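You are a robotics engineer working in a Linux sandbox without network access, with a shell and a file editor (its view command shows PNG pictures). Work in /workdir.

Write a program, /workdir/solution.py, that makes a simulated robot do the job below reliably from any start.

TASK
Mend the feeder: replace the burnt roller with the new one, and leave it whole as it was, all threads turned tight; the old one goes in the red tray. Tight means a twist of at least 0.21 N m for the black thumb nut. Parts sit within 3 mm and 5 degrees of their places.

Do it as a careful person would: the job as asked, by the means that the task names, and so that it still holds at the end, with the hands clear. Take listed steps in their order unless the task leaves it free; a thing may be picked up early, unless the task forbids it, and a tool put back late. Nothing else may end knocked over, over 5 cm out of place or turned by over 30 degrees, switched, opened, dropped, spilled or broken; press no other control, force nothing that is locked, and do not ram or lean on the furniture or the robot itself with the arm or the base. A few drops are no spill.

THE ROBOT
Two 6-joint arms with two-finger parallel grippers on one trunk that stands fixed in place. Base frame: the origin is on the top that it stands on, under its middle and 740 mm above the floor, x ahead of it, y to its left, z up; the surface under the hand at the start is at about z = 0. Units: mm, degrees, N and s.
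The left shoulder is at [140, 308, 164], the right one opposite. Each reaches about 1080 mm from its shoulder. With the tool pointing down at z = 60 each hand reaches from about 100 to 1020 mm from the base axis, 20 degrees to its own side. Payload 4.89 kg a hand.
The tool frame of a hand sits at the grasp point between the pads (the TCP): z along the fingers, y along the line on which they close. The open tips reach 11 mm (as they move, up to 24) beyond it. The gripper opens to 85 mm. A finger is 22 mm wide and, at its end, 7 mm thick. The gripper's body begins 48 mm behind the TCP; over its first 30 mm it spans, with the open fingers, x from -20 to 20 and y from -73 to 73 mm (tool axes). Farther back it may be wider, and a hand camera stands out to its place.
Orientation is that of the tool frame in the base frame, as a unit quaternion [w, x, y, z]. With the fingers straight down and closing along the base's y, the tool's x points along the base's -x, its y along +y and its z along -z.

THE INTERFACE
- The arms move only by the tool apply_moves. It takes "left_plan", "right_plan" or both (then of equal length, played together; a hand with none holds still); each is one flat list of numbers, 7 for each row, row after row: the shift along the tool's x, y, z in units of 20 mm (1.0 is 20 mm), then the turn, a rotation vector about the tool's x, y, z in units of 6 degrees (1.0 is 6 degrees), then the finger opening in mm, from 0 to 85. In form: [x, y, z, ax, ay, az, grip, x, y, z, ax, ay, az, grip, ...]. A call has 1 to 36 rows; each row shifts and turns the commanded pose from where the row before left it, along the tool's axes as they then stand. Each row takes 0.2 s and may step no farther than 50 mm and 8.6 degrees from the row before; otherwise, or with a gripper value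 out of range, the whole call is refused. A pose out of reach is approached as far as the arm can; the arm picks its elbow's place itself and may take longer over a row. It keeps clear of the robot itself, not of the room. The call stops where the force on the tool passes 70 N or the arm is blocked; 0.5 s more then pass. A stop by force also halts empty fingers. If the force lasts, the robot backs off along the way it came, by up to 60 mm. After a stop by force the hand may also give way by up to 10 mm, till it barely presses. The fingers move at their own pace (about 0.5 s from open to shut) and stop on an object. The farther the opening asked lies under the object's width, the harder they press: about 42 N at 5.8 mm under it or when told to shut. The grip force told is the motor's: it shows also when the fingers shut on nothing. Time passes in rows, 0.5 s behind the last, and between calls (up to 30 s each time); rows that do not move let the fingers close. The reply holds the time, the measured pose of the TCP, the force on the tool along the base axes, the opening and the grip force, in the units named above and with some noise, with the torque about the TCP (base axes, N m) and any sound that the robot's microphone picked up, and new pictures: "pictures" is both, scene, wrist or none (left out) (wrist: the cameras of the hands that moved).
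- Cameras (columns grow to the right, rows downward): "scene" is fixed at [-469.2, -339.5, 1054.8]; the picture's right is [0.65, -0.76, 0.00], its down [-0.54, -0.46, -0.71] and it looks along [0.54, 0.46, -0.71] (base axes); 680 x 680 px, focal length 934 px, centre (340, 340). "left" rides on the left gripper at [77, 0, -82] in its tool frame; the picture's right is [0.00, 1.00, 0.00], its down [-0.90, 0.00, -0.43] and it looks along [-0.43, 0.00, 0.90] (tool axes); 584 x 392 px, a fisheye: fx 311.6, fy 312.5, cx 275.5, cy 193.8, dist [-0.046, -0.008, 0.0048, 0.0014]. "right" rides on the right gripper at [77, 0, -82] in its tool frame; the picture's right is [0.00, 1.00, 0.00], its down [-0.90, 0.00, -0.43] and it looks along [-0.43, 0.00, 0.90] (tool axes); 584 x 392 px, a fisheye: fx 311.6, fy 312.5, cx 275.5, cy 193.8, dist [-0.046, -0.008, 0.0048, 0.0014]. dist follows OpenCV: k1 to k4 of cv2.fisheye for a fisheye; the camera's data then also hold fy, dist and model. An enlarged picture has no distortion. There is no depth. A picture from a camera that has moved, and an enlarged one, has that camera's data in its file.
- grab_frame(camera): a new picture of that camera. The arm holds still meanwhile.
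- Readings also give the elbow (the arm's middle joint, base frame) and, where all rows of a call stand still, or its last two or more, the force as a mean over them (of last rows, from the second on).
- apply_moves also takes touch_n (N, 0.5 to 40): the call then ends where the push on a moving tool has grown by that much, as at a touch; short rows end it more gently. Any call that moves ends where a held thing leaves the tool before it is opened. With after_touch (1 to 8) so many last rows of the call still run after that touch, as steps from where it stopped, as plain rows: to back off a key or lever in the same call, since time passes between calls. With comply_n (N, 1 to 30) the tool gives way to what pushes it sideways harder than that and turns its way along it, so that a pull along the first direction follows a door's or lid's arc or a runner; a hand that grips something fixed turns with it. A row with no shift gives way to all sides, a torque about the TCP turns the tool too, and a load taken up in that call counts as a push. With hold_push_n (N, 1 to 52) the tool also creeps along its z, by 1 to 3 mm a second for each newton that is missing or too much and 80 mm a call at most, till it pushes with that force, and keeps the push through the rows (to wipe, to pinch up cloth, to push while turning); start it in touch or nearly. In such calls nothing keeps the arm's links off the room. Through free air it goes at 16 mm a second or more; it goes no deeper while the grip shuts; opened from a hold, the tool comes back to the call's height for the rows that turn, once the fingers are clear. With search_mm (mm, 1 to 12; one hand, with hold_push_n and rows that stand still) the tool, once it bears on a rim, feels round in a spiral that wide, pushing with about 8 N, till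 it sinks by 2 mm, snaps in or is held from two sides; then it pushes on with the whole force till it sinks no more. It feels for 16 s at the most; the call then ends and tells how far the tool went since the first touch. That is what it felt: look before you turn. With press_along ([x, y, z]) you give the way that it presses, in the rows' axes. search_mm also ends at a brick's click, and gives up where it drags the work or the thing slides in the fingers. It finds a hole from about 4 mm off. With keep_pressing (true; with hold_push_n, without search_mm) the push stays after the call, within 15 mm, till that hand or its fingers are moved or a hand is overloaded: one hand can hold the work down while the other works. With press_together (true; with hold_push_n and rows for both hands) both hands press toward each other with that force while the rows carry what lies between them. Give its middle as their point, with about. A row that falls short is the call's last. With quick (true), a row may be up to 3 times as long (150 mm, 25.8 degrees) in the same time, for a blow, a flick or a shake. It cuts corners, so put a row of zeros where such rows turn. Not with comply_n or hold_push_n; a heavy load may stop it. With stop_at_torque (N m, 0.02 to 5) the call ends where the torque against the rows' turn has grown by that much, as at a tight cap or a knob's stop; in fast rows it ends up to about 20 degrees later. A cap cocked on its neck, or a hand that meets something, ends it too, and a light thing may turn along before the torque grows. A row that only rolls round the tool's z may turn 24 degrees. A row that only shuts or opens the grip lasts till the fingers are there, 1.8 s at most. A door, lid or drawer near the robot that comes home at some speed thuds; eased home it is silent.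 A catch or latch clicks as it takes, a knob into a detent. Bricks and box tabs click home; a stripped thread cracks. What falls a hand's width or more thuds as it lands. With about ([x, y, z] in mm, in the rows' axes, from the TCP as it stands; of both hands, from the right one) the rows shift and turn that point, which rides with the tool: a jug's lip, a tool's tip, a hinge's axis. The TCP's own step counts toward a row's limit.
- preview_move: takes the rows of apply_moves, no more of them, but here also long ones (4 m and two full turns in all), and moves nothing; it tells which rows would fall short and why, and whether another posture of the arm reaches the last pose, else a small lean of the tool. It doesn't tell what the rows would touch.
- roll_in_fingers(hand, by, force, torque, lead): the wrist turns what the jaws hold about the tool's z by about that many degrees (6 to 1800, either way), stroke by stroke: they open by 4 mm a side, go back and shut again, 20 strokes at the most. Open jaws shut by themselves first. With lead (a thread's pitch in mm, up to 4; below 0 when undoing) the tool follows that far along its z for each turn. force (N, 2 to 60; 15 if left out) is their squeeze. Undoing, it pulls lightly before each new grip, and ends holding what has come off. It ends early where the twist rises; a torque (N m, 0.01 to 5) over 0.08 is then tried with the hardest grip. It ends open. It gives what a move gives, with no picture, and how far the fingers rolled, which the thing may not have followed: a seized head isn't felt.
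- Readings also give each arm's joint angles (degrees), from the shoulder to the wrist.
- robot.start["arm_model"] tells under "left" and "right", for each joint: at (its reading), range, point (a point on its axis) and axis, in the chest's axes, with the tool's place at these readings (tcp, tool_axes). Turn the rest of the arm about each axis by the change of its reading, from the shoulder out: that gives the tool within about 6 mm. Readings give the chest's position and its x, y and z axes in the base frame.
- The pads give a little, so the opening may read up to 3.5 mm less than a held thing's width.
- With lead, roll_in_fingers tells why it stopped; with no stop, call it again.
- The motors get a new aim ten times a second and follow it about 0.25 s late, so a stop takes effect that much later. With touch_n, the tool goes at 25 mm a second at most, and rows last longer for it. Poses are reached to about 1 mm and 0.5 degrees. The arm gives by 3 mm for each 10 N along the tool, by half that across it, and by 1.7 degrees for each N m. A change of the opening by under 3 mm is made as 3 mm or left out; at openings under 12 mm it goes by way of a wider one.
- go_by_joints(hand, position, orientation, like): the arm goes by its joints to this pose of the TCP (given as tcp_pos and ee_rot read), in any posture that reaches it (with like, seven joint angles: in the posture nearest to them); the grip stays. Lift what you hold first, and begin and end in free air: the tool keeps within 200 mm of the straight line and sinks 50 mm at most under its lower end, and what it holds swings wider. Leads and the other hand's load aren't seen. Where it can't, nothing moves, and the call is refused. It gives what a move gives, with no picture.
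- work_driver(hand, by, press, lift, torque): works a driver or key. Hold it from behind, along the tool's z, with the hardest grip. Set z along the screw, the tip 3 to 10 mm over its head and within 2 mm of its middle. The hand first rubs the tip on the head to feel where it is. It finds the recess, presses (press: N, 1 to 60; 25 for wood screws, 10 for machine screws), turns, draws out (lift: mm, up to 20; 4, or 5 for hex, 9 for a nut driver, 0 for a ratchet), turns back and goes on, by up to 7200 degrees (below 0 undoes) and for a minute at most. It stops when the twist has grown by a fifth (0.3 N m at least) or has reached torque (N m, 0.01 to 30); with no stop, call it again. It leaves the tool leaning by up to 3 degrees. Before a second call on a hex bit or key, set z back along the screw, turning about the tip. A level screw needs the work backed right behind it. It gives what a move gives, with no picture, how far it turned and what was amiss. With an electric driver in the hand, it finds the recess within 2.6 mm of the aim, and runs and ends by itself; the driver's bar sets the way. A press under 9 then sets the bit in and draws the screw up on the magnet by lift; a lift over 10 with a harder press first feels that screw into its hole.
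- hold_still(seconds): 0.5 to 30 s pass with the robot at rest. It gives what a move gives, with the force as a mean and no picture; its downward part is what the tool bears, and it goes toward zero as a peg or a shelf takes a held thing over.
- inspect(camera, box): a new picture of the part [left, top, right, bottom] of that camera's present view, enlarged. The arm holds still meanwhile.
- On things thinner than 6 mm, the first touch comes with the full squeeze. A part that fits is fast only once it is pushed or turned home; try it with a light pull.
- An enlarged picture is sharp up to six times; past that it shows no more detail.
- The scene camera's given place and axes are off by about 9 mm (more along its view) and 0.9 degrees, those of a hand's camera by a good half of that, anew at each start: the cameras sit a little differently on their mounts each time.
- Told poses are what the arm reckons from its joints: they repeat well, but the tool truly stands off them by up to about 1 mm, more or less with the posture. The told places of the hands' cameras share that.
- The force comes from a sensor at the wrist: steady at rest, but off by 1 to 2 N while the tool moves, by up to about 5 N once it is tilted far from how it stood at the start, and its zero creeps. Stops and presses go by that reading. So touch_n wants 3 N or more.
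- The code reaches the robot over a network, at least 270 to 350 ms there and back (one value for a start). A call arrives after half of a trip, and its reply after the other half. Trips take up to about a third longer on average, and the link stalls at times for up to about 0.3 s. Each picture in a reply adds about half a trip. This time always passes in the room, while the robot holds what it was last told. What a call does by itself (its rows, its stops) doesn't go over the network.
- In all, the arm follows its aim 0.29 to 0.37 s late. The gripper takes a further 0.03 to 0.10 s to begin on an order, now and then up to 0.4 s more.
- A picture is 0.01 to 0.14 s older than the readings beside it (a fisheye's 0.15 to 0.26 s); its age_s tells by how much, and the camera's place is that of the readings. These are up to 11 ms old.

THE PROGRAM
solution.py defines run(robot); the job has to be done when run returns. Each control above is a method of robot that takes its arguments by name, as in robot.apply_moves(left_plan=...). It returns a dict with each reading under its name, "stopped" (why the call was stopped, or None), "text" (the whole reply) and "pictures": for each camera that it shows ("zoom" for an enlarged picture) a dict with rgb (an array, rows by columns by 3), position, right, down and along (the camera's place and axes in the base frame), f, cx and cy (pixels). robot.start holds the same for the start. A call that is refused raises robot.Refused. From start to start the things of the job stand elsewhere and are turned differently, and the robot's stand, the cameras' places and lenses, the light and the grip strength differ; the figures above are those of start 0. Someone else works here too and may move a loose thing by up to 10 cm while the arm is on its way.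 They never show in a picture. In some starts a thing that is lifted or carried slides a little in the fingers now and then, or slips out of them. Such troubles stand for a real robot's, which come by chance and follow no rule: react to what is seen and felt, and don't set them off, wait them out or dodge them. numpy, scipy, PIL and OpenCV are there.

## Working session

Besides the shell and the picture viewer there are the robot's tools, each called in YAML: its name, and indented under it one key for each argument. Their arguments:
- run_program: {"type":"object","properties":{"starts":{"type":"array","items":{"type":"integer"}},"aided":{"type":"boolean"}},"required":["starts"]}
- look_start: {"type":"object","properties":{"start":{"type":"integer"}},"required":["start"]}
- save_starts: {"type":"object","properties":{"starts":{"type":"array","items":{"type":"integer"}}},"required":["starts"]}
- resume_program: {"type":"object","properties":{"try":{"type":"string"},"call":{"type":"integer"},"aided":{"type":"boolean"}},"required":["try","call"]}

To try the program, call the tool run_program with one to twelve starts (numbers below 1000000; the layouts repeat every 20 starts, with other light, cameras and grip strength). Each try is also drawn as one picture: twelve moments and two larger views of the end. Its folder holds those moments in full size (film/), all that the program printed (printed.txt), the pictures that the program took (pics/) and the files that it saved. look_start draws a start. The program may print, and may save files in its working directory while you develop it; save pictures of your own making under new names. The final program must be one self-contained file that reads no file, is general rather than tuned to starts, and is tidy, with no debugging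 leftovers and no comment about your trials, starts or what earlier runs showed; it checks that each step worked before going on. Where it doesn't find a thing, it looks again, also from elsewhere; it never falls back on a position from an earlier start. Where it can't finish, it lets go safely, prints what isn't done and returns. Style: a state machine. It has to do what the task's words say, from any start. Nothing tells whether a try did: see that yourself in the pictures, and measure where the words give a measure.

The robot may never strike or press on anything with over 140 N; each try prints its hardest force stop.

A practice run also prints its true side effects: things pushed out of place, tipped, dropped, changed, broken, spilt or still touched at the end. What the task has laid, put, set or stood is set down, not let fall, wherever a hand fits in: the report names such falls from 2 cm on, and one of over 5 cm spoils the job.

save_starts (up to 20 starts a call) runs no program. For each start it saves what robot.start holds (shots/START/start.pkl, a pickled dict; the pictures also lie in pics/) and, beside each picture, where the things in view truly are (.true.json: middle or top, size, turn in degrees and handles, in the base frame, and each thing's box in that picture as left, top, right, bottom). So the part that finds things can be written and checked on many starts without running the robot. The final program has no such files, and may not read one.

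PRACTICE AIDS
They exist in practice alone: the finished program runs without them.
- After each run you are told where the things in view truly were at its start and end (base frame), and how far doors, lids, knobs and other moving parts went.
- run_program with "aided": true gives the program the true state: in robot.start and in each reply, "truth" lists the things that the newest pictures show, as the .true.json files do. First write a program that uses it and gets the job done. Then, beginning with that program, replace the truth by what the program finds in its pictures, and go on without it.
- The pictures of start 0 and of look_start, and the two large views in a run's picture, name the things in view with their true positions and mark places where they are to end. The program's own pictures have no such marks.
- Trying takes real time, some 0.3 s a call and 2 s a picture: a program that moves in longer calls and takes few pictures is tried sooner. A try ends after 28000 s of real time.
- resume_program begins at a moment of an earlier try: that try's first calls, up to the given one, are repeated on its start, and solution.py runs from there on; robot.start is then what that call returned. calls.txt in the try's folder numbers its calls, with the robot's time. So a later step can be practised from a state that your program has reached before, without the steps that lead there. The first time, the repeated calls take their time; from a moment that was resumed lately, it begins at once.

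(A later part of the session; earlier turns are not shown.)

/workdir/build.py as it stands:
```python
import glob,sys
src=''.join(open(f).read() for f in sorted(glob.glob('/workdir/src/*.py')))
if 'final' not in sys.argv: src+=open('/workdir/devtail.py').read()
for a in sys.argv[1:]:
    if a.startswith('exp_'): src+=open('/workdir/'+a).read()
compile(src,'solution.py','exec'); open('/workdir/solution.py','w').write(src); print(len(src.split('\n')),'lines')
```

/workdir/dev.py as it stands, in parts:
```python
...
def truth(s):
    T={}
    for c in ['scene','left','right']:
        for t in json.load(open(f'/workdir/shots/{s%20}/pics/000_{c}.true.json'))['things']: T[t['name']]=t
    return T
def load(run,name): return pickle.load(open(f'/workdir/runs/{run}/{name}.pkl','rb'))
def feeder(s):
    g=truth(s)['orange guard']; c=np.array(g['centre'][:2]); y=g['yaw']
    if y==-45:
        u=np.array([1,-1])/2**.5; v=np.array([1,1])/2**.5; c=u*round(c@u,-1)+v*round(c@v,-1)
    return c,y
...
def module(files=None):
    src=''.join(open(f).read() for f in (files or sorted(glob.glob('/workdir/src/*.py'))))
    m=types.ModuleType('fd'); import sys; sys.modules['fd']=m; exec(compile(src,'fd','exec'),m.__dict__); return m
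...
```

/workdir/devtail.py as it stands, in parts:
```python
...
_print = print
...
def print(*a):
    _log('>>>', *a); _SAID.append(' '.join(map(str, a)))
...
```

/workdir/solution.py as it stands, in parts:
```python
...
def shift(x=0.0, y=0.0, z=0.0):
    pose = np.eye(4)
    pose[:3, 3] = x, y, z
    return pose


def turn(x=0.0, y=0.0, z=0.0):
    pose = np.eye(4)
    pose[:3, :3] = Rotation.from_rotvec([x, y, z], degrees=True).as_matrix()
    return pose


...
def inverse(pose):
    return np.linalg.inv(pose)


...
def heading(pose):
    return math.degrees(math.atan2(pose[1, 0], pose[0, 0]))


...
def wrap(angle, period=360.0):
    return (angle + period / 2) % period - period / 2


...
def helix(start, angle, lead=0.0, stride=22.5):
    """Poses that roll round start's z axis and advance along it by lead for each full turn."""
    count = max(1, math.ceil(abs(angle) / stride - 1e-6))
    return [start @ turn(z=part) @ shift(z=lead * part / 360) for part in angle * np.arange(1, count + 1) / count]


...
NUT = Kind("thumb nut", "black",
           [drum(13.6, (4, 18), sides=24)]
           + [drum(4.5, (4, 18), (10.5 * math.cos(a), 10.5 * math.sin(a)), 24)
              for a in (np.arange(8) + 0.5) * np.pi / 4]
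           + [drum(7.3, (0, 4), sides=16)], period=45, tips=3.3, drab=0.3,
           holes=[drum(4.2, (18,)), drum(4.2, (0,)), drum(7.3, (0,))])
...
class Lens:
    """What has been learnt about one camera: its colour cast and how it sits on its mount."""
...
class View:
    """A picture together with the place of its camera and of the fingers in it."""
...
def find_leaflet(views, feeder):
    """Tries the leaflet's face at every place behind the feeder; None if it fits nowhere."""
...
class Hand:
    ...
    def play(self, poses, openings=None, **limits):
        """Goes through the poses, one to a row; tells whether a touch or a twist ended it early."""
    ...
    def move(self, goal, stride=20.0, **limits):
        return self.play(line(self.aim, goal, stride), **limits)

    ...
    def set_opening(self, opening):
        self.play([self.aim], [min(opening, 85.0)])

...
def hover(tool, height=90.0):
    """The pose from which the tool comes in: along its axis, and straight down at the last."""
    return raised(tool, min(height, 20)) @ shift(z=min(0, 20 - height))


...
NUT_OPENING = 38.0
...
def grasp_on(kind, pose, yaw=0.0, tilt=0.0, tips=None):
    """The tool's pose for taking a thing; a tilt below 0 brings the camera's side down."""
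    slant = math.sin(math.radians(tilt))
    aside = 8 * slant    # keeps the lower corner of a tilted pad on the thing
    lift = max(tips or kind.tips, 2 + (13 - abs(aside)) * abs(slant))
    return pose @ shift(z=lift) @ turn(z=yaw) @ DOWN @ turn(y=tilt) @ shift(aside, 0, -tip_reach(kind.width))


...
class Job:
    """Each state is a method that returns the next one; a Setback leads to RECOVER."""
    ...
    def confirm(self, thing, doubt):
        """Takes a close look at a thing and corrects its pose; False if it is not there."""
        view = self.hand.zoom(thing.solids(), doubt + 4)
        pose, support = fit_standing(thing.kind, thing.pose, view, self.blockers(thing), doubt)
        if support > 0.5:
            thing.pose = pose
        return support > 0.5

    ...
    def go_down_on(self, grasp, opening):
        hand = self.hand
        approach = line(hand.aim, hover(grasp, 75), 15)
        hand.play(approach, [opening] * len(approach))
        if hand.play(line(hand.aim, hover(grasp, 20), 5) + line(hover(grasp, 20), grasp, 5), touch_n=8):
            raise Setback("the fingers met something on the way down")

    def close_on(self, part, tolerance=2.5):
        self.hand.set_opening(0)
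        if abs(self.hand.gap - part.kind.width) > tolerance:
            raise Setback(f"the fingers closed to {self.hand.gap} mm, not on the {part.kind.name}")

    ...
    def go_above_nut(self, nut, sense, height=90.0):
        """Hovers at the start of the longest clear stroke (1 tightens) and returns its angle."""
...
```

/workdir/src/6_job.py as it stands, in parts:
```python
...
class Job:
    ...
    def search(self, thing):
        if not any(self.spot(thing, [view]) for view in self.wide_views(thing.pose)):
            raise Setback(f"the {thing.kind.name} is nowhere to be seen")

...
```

```bash
cd /workdir && cp solution.py keep_final_v2.py && rm -rf src_v4 && cp -r src src_v4; grep -c "_Proxy" solution.py; ls runs/024_start506 runs/024_start506/film; head -c 600 runs/024_start506/calls.txt; echo; grep -il "crack" runs/024_*/calls.txt runs/024_*/printed.txt; echo "slips:"; grep -c "slipped" runs/024_*/printed.txt | paste -sd' '
```

```text
0
runs/024_start506:
calls.txt
film
film.png
pics
printed.txt
solution.py

runs/024_start506/film:
00_0s.png
01_38s.png
02_63s.png
03_121s.png
04_176s.png
05_249s.png
06_313s.png
07_435s.png
08_604s.png
09_785s.png
10_880s.png
11_1012s.png
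1 1.5 s apply_moves
2 3.3 s apply_moves
3 3.7 s preview_move
4 7.5 s apply_moves
5 7.8 s grab_frame
6 8.6 s preview_move
7 13.1 s apply_moves
8 13.5 s grab_frame
9 16.2 s preview_move
10 20.0 s apply_moves
11 20.4 s preview_move
12 26.4 s apply_moves
13 26.8 s grab_frame
14 27.4 s inspect
15 28.0 s preview_move
16 32.2 s apply_moves
17 32.6 s grab_frame
18 33.2 s inspect
19 33.8 s preview_move
20 38.0 s apply_moves
21 38.3 s grab_frame
22 39.0 s inspect
23 39.5 s preview_move
24 43.8 s apply_moves
25 44.1 s grab_frame
26 44.7 s inspect
27 47.5 s preview_move
28 50.1 s apply_moves
29 50.5 s ins
slips:
runs/024_start500/printed.txt:0 runs/024_start501/printed.txt:0 runs/024_start503/printed.txt:0 runs/024_start505/printed.txt:1 runs/024_start506/printed.txt:2 runs/024_start508/printed.txt:1 runs/024_start509/printed.txt:0 runs/024_start511/printed.txt:0 runs/024_start512/printed.txt:0 runs/024_start517/printed.txt:0 runs/024_start518/printed.txt:2 runs/024_start519/printed.txt:0
```

```bash
cd /workdir && python3 - <<'E'
import cv2,glob,numpy as np
tiles=[]
for d in sorted(glob.glob('runs/024_*')):
    im=cv2.imread(d+'/film.png'); t=im[600:,640:]
    t=cv2.resize(t,(480,300),interpolation=cv2.INTER_AREA); cv2.putText(t,d[-3:],(4,290),0,0.7,(0,255,255),2); tiles.append(t)
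cv2.imwrite('v/a.png',np.vstack([np.hstack(tiles[i:i+3]) for i in range(0,12,3)]))
E
```

```text
(no output)
```

View /workdir/v/a.png

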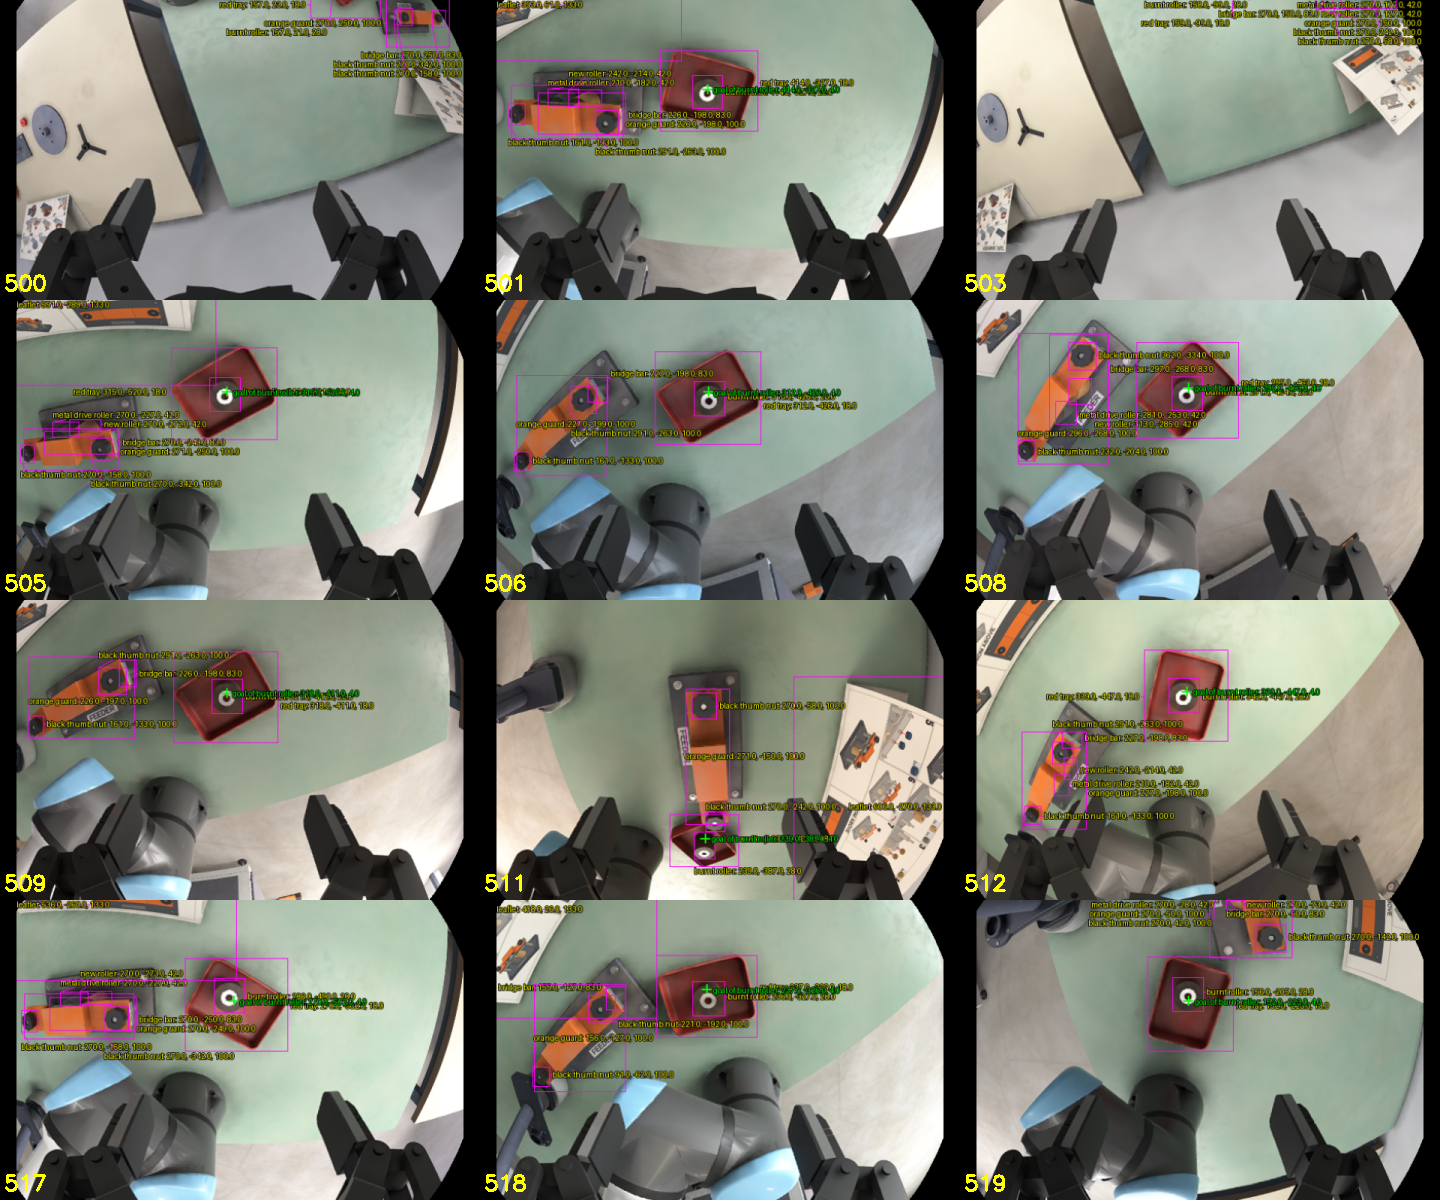

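```bash
cd /workdir && ls runs/024_start500/pics | tail -8 | paste -sd' '; python3 - <<'E'
import cv2,glob,numpy as np
tiles=[]
def lab(im,t):
    im=cv2.resize(im,(220,220),interpolation=cv2.INTER_AREA); cv2.putText(im,t,(4,16),0,0.5,(0,255,255),1,cv2.LINE_AA); return im
for d in sorted(glob.glob('runs/024_*')):
    fs=sorted(glob.glob(d+'/pics/*zoom*.png')+glob.glob(d+'/pics/*zoom*.jpg'))
    def blue(f):
        h=cv2.cvtColor(cv2.imread(f),cv2.COLOR_BGR2HSV); n=h.shape[0]; h=h[n//3:2*n//3,n//3:2*n//3]
        return ((h[...,0]>98)&(h[...,0]<120)&(h[...,1]>110)).mean()
    b=[f for f in fs if blue(f)>0.3]
    if b: tiles.append(lab(cv2.imread(b[-1]),d[-3:]+' last cap'))
for s in ('500','503'):
    fs=sorted(glob.glob(f'runs/024_start{s}/pics/*zoom*.png')+glob.glob(f'runs/024_start{s}/pics/*zoom*.jpg'))
    tiles+=[lab(cv2.imread(f),s+' final check') for f in fs[-3:]]
while len(tiles)%6: tiles.append(np.zeros((220,220,3),np.uint8))
cv2.imwrite('v/a.png',np.vstack([np.hstack(tiles[i:i+6]) for i in range(0,len(tiles),6)]))
E
python3 - <<'E'
import re,glob
for f in sorted(glob.glob('/workdir/runs/02[123]_*/log.txt')):
    L=[l for l in open(f) if re.match(r'\d+ t',l)]; out=[]; seq=[]
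    for l in L:
        who=l.split()[2]
        m=re.search(r"\], ?|",l)
        if who=='tighten' or who.startswith('turn_tight'):
            z=re.search(r'\[[-\d.]+, [-\d.]+, ([-\d.]+)\]',l).group(1); t=re.search(r"T \[[-\d.]+, [-\d.]+, ([-\d.]+)\]",l).group(1)
            seq.append((who[:2],l.split()[3],z,t,'stop' if 'stopped' in l else ''))
        elif who.startswith('leave<tighten') and seq:
            i=max(k for k,s in enumerate(seq) if s[0]=='ti'); out.append(f"{seq[i][1]} z{seq[i][2]} "+'>'.join(s[3] for s in seq[i:])); seq=[]
    if out: print(f.split('/')[-2],' | '.join(out))
E
```

```text
439_zoom.json 439_zoom.png 444_zoom.json 444_zoom.png 447_zoom.json 447_zoom.png 450_zoom.json 450_zoom.png
021_start324 r27 z118.0 -0.09>0.19>0.2>0.24>0.24>0.06>0.45 | r27 z118.3 -0.08>0.15>0.09>0.21>0.32
021_start335 l27 z118.2 -0.09>0.17>0.22>0.29>0.25>0.24>0.26>0.45 | l27 z117.5 -0.05>0.14>0.14>0.25>0.17>0.24>0.34
021_start337 r27 z117.5 0.0>0.14>0.19>0.13>0.28>0.35 | r27 z118.1 -0.1>0.2>0.13>0.23>0.18>0.17>0.49
022_start402 r27 z118.5 -0.12>0.19>0.11>0.22>0.34 | r27 z117.4 -0.12>0.15>0.12>0.19>0.23>0.28>0.14>0.48
022_start404 r27 z118.6 -0.09>0.14>0.15>0.39
022_start405 r27 z118.7 -0.1>0.2>0.26>0.09>0.05>0.51 | r27 z118.9 -0.04>0.11>0.15>0.21>0.22>0.12>0.33
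022_start409 r27 z118.5 -0.08>0.14>0.18>0.08>0.27>0.28>0.44 | r27 z117.3 -0.08>0.15>0.14>0.16>0.26>0.22>0.36
022_start410 r27 z117.2 -0.12>0.14>0.15>0.25>0.3 | r27 z119.2 -0.1>0.13>0.18>0.22>0.17>0.16>0.22>0.25>0.3
022_start417 r27 z117.5 0.01>0.13>-0.09>0.09>0.51 | r27 z117.9 -0.06>0.23>0.19>0.2>0.11>0.45
023_start423 l27 z118.1 -0.06>0.11>0.14>0.09>0.22>0.2>0.27>0.31 | l27 z117.9 -0.09>0.02>0.21>0.24>0.12>0.16>0.16>0.29>0.47
023_start431 r27 z118.0 -0.07>0.04>0.08>0.11>0.3>0.34 | r27 z117.5 -0.13>0.19>0.14>0.33
```

View /workdir/v/a.png

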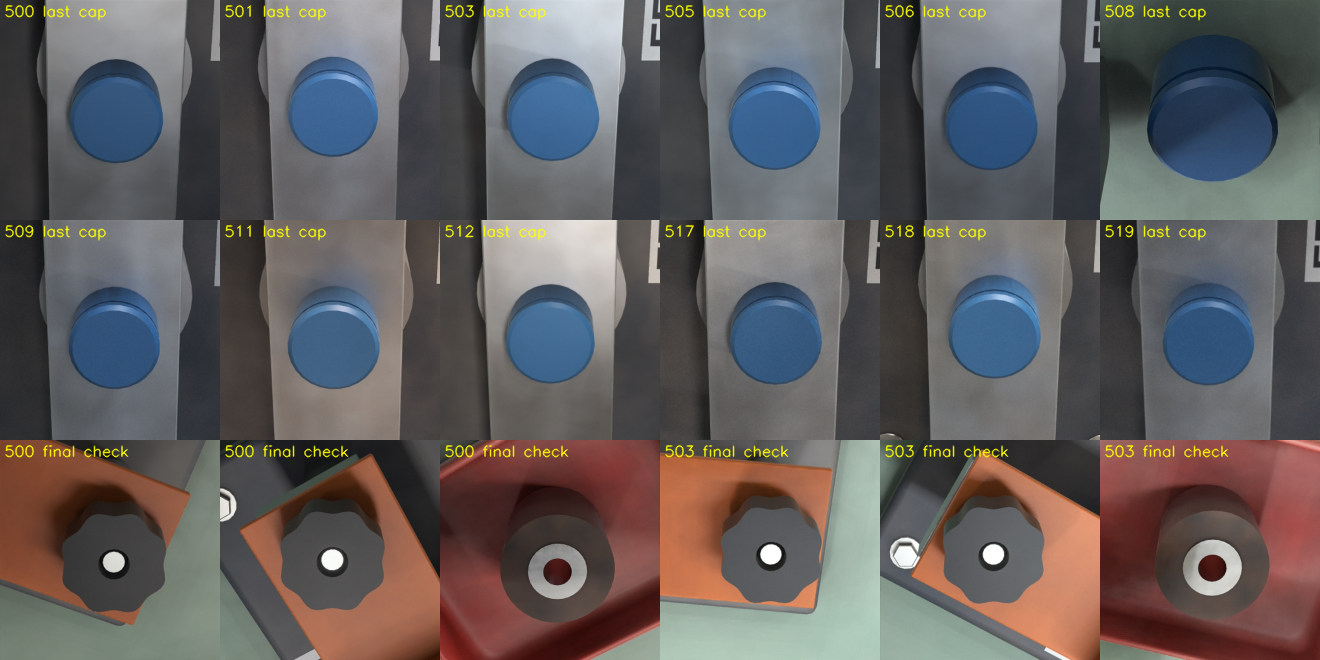

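```bash
cd /workdir && echo "crack in dev logs: $(grep -il crack runs/*/log.txt | wc -l)"; for f in runs/02[123]_*/log.txt runs/018_*/log.txt; do echo "$(grep -m1 'close_on<unscrew' $f | sed 's/.* g //') $f"; done | sort -k2 -n -r | head -4
python3 - <<'E'
import cv2,glob,numpy as np
fs=sorted(glob.glob('runs/024_start508/pics/*zoom*.png'))
def blue(f):
    h=cv2.cvtColor(cv2.imread(f),cv2.COLOR_BGR2HSV); n=h.shape[0]; h=h[n//3:2*n//3,n//3:2*n//3]
    return ((h[...,0]>98)&(h[...,0]<120)&(h[...,1]>110)).mean()
i=max(k for k,f in enumerate(fs) if blue(f)>0.3)
t=[cv2.putText(cv2.resize(cv2.imread(f),(200,200),interpolation=cv2.INTER_AREA),f[-12:-9],(4,16),0,0.5,(0,255,255),1) for f in fs[i-2:i+4]]
cv2.imwrite('v/a.png',np.hstack(t))
E
cat > exp_strip.py <<'E'


# ---- experiment: turn a seated nut on until the grip gives way
def _overturn(self):
    hand, nut = self.hand, self.part
    self.go_above_nut(nut, 1); self.confirm(nut, 3); free = hand.twist
    yaw = heading(hand.aim) - (heading(hand.aim) - heading(nut.pose)) % 45 - heading(nut.pose)
    self.go_down_on(grasp_on(NUT, nut.pose, yaw), NUT_OPENING); self.close_on(nut)
    seen = []
    for _ in range(24):
        hand.play(helix(hand.aim, 4, 0, 3)); seen.append(round(hand.twist - free, 2))
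    hand.set_opening(NUT_OPENING); hand.move(hover(hand.aim), 15)
    _print(seen)
    raise SystemError('experiment over')
Job.unscrew = _overturn
E
python3 build.py exp_strip.py
```

```text
crack in dev logs: 0
29.2 46.3   runs/018_start337/log.txt
29.2 45.9   runs/023_start428/log.txt
29.2 45.9   runs/022_start405/log.txt
29.2 45.8   runs/018_start333/log.txt
1882 lines
```

View /workdir/v/a.png

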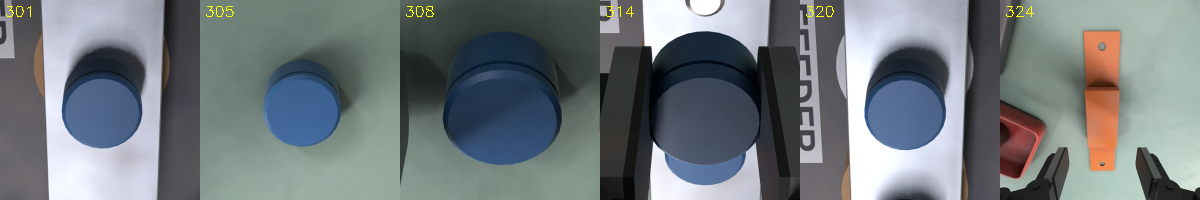

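run_program:
  starts: [337,428]
  aided: true

```text
start 337: the program ran to its end; ended at 98 s after 59 calls; force stops 0; side effects: none; picture: runs/025_start337/film.png
truly, at the start (base frame, mm): metal drive roller middle [270.0, -227.0, 42.0], turned -90.0 degrees; new roller middle [246.0, 92.0, 24.0], turned -91.0 degrees; bridge bar middle [270.0, -250.0, 83.0], turned -90.0 degrees; orange guard middle [270.0, -250.0, 100.0], turned -90.0 degrees; black thumb nut middle [270.0, -158.0, 100.0], turned -90.0 degrees; black thumb nut middle [270.0, -342.0, 100.0], turned -90.0 degrees; burnt roller middle [270.0, -272.0, 42.0], turned -90.0 degrees; scrap top [270.0, -502.0, 4.0], turned -118.0 degrees; red tray middle [270.0, -502.0, 18.0], turned -118.0 degrees; leaflet middle [536.0, -260.0, 133.0], turned -103.0 degrees
truly, at the end (base frame, mm): metal drive roller middle [270.0, -227.0, 42.0], turned -90.0 degrees; new roller middle [246.0, 92.0, 24.0], turned -91.0 degrees; bridge bar middle [270.0, -250.0, 83.0], turned -90.0 degrees; orange guard middle [270.0, -250.0, 100.0], turned -90.0 degrees; black thumb nut middle [270.0, -158.0, 100.0], turned -130.0 degrees; black thumb nut middle [270.0, -342.0, 100.0], turned -90.0 degrees; burnt roller middle [270.0, -272.0, 42.0], turned -90.0 degrees; scrap top [270.0, -502.0, 4.0], turned -118.0 degrees; leaflet middle [536.0, -260.0, 133.0], turned -103.0 degrees; red tray middle [270.0, -502.0, 18.0], turned -118.0 degrees
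[0.09, 0.16, 0.19, 0.23, 0.19, 0.33, 0.41, 0.41, 0.42, 0.28, 0.23, 0.08, 0.28, 0.51, 0.53, 0.53, 0.55, 0.46, 0.39, 0.32, 0.25, 0.13, 0.33, 0.49]
experiment over
167s real, cpu 7;

start 428: the program ran to its end; ended at 99 s after 59 calls; force stops 0; side effects: none; picture: runs/025_start428/film.png
truly, at the start (base frame, mm): metal drive roller middle [281.0, -253.0, 42.0], turned -45.0 degrees; new roller middle [143.0, -162.0, 24.0], turned 127.0 degrees; brass collar middle [281.0, -253.0, 72.0], turned -45.0 degrees; brass collar middle [313.0, -285.0, 72.0], turned -45.0 degrees; bridge bar middle [297.0, -269.0, 83.0], turned -45.0 degrees; orange guard middle [297.0, -269.0, 100.0], turned -45.0 degrees; blue shaft cap middle [281.0, -253.0, 95.0], turned -45.0 degrees; blue shaft cap middle [313.0, -285.0, 95.0], turned -45.0 degrees; black thumb nut middle [232.0, -204.0, 100.0], turned -45.0 degrees; black thumb nut middle [362.0, -334.0, 100.0], turned -45.0 degrees; burnt roller middle [313.0, -285.0, 42.0], turned -45.0 degrees; scrap top [295.0, -463.0, 4.0], turned -45.0 degrees; leaflet middle [564.0, -159.0, 133.0], turned -50.0 degrees; red tray middle [295.0, -463.0, 18.0], turned -45.0 degrees
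truly, at the end (base frame, mm): metal drive roller middle [281.0, -253.0, 42.0], turned -45.0 degrees; new roller middle [143.0, -162.0, 24.0], turned 127.0 degrees; brass collar middle [281.0, -253.0, 72.0], turned -45.0 degrees; brass collar middle [313.0, -285.0, 72.0], turned -45.0 degrees; bridge bar middle [297.0, -269.0, 83.0], turned -45.0 degrees; orange guard middle [297.0, -269.0, 100.0], turned -45.0 degrees; blue shaft cap middle [281.0, -253.0, 95.0], turned -45.0 degrees; blue shaft cap middle [313.0, -285.0, 95.0], turned -45.0 degrees; black thumb nut middle [232.0, -204.0, 100.0], turned -86.0 degrees; black thumb nut middle [362.0, -334.0, 100.0], turned -45.0 degrees; burnt roller middle [313.0, -285.0, 42.0], turned -45.0 degrees; scrap top [295.0, -463.0, 4.0], turned -45.0 degrees; red tray middle [295.0, -463.0, 18.0], turned -45.0 degrees; leaflet middle [564.0, -159.0, 133.0], turned -50.0 degrees
[0.11, 0.16, 0.07, 0.18, 0.22, 0.21, 0.25, 0.37, 0.33, 0.41, 0.41, 0.56, 0.58, 0.34, 0.42, 0.32, 0.24, 0.11, 0.21, 0.46, 0.61, 0.47, 0.44, 0.3]
experiment over
174s real, cpu 6;
```

```bash
cd /workdir && cp keep_final_v2.py solution.py && ls runs/024_start500/pics | head -12 | paste -sd' ' && head -c 500 runs/024_start500/pics/$(ls runs/024_start500/pics | grep -v '^000' | grep json | head -1); echo; cat > t20.py <<'E'
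from dev import *
import sys,os
m=module(); out=[]
for d in sorted(glob.glob('runs/018_*')+glob.glob('runs/02[1-4]_*'))[int(sys.argv[1])::2]:
    k=int(d.split('start')[1]); fs=[f for f in sorted(glob.glob(d+'/pics/*.json')) if re.search(r'/(?!000)\d+_(left|right)\.json',f)][:2]
    views=[]
    for f in fs:
        p=json.load(open(f)); p['rgb']=cv2.imread(f[:-4]+'png')[...,::-1].copy(); v=m.View(p,m.Lens())
        cam=m.shift(77,0,-82); cam[:3,:3]=m.Rotation.from_matrix(np.array([[0,1,0],[-.9,0,-.43],[-.43,0,.9]]).T).as_matrix()
        v.tool=v.told@m.inverse(cam); views.append(v)
    c,y=feeder(k); L=m.find_leaflet(views,m.shift(*c)@m.turn(z=y)); t=truth(k)['leaflet']
    out.append(f"{k}:"+('NONE' if L is None else f"{np.hypot(*(L[:2,3]-t['centre'][:2])):.0f}/{abs(m.wrap(m.heading(L)-t['yaw'])):.0f}"))
print(' '.join(out))
E
(python3 t20.py 0 > /tmp/a0 2>&1 & python3 t20.py 1 > /tmp/a1 2>&1; wait); tail -n 3 /tmp/a0 /tmp/a1
```

```text
000_left.json 000_left.png 000_right.json 000_right.png 000_scene.json 000_scene.png 006_right.json 006_right.png 010_left.json 010_left.png 017_left.json 017_left.png
{"position": [222.1, -199.1, 515.3], "right": [0.0003, 1.0, 0.0016], "down": [0.9999, -0.0003, 0.0118], "along": [0.0118, 0.0016, -0.9999], "f": 311.6, "cx": 275.5, "cy": 193.8, "fy": 312.5, "dist": [-0.046, -0.008, 0.0048, 0.0014], "model": "fisheye", "age_s": 0.228}
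==> /tmp/a0 <==
320:7/3 324:8/1 326:7/0 330:3/1 333:20/0 337:4/3 324:8/1 337:4/3 402:8/1 405:7/0 409:3/1 413:10/4 417:13/1 423:7/3 428:81/3 434:12/2 439:73/1 501:7/1 505:5/0 508:79/3 511:7/0 517:4/3 519:12/1

==> /tmp/a1 <==
322:8/1 325:12/0 328:91/1 332:6/1 335:NONE 339:77/1 335:NONE 401:11/1 404:8/1 407:11/1 410:15/3 416:8/1 420:11/3 427:13/1 431:44/0 437:4/3 500:11/3 503:7/1 506:5/0 509:3/1 512:6/1 518:7/2
```

```bash
cd /workdir && sed -i 's/\.json.,f)\]\[:2\]/.json'"'"',f)][:6]/; s/views=\[\]$/views=[]; lens={"left":m.Lens(),"right":m.Lens()}/; s/m.View(p,m.Lens())/m.View(p,lens[f.split("_")[-1][:-5]])/' t20.py && grep -n ":6\]" t20.py | cut -c1-60 && (time (python3 t20.py 0 > /tmp/a0 2>&1 & python3 t20.py 1 > /tmp/a1 2>&1; wait)) 2>&1 | grep real; tail -n 3 /tmp/a0 /tmp/a1
```

```text
5:    k=int(d.split('start')[1]); fs=[f for f in sorted(glob
real	2m16.757s
==> /tmp/a0 <==
320:7/1 324:8/3 326:5/0 330:3/1 333:9/0 337:4/3 324:8/1 337:4/3 402:8/1 405:7/0 409:3/1 413:9/0 417:4/3 423:9/3 428:6/1 434:12/2 439:73/1 501:6/1 505:5/0 508:11/3 511:40/0 517:4/1 519:12/1

==> /tmp/a1 <==
322:8/1 325:7/0 328:8/1 332:11/1 335:13/1 339:77/1 335:13/1 401:11/1 404:8/1 407:1/1 410:9/1 416:8/1 420:11/1 427:13/1 431:21/0 437:4/1 500:11/1 503:7/1 506:5/0 509:3/1 512:6/1 518:7/2
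```

```bash
cd /workdir && ls && cmp solution.py keep_final_v2.py && echo same && wc -l solution.py
```

```text
__pycache__
build.py
dev.py
devtail.py
e1.py
e2.py
e3.py
ed.py
ev.py
exp_drop.py
exp_drop2.py
exp_strip.py
exp_thread.py
keep_final_v1.py
keep_final_v2.py
mock.py
mont.py
pics
runs
shots
solution.py
src
src_v2
src_v3
src_v4
start0
t1.py
t10.py
t11.py
t12.py
t13.py
t14.py
t15.py
t16.py
t17.py
t18.py
t19.py
t2.py
t20.py
t3.py
t4.py
t5.py
t6.py
t7.py
t8.py
t9.py
t_top.py
v
xlib.py
same
1798 solution.py
```

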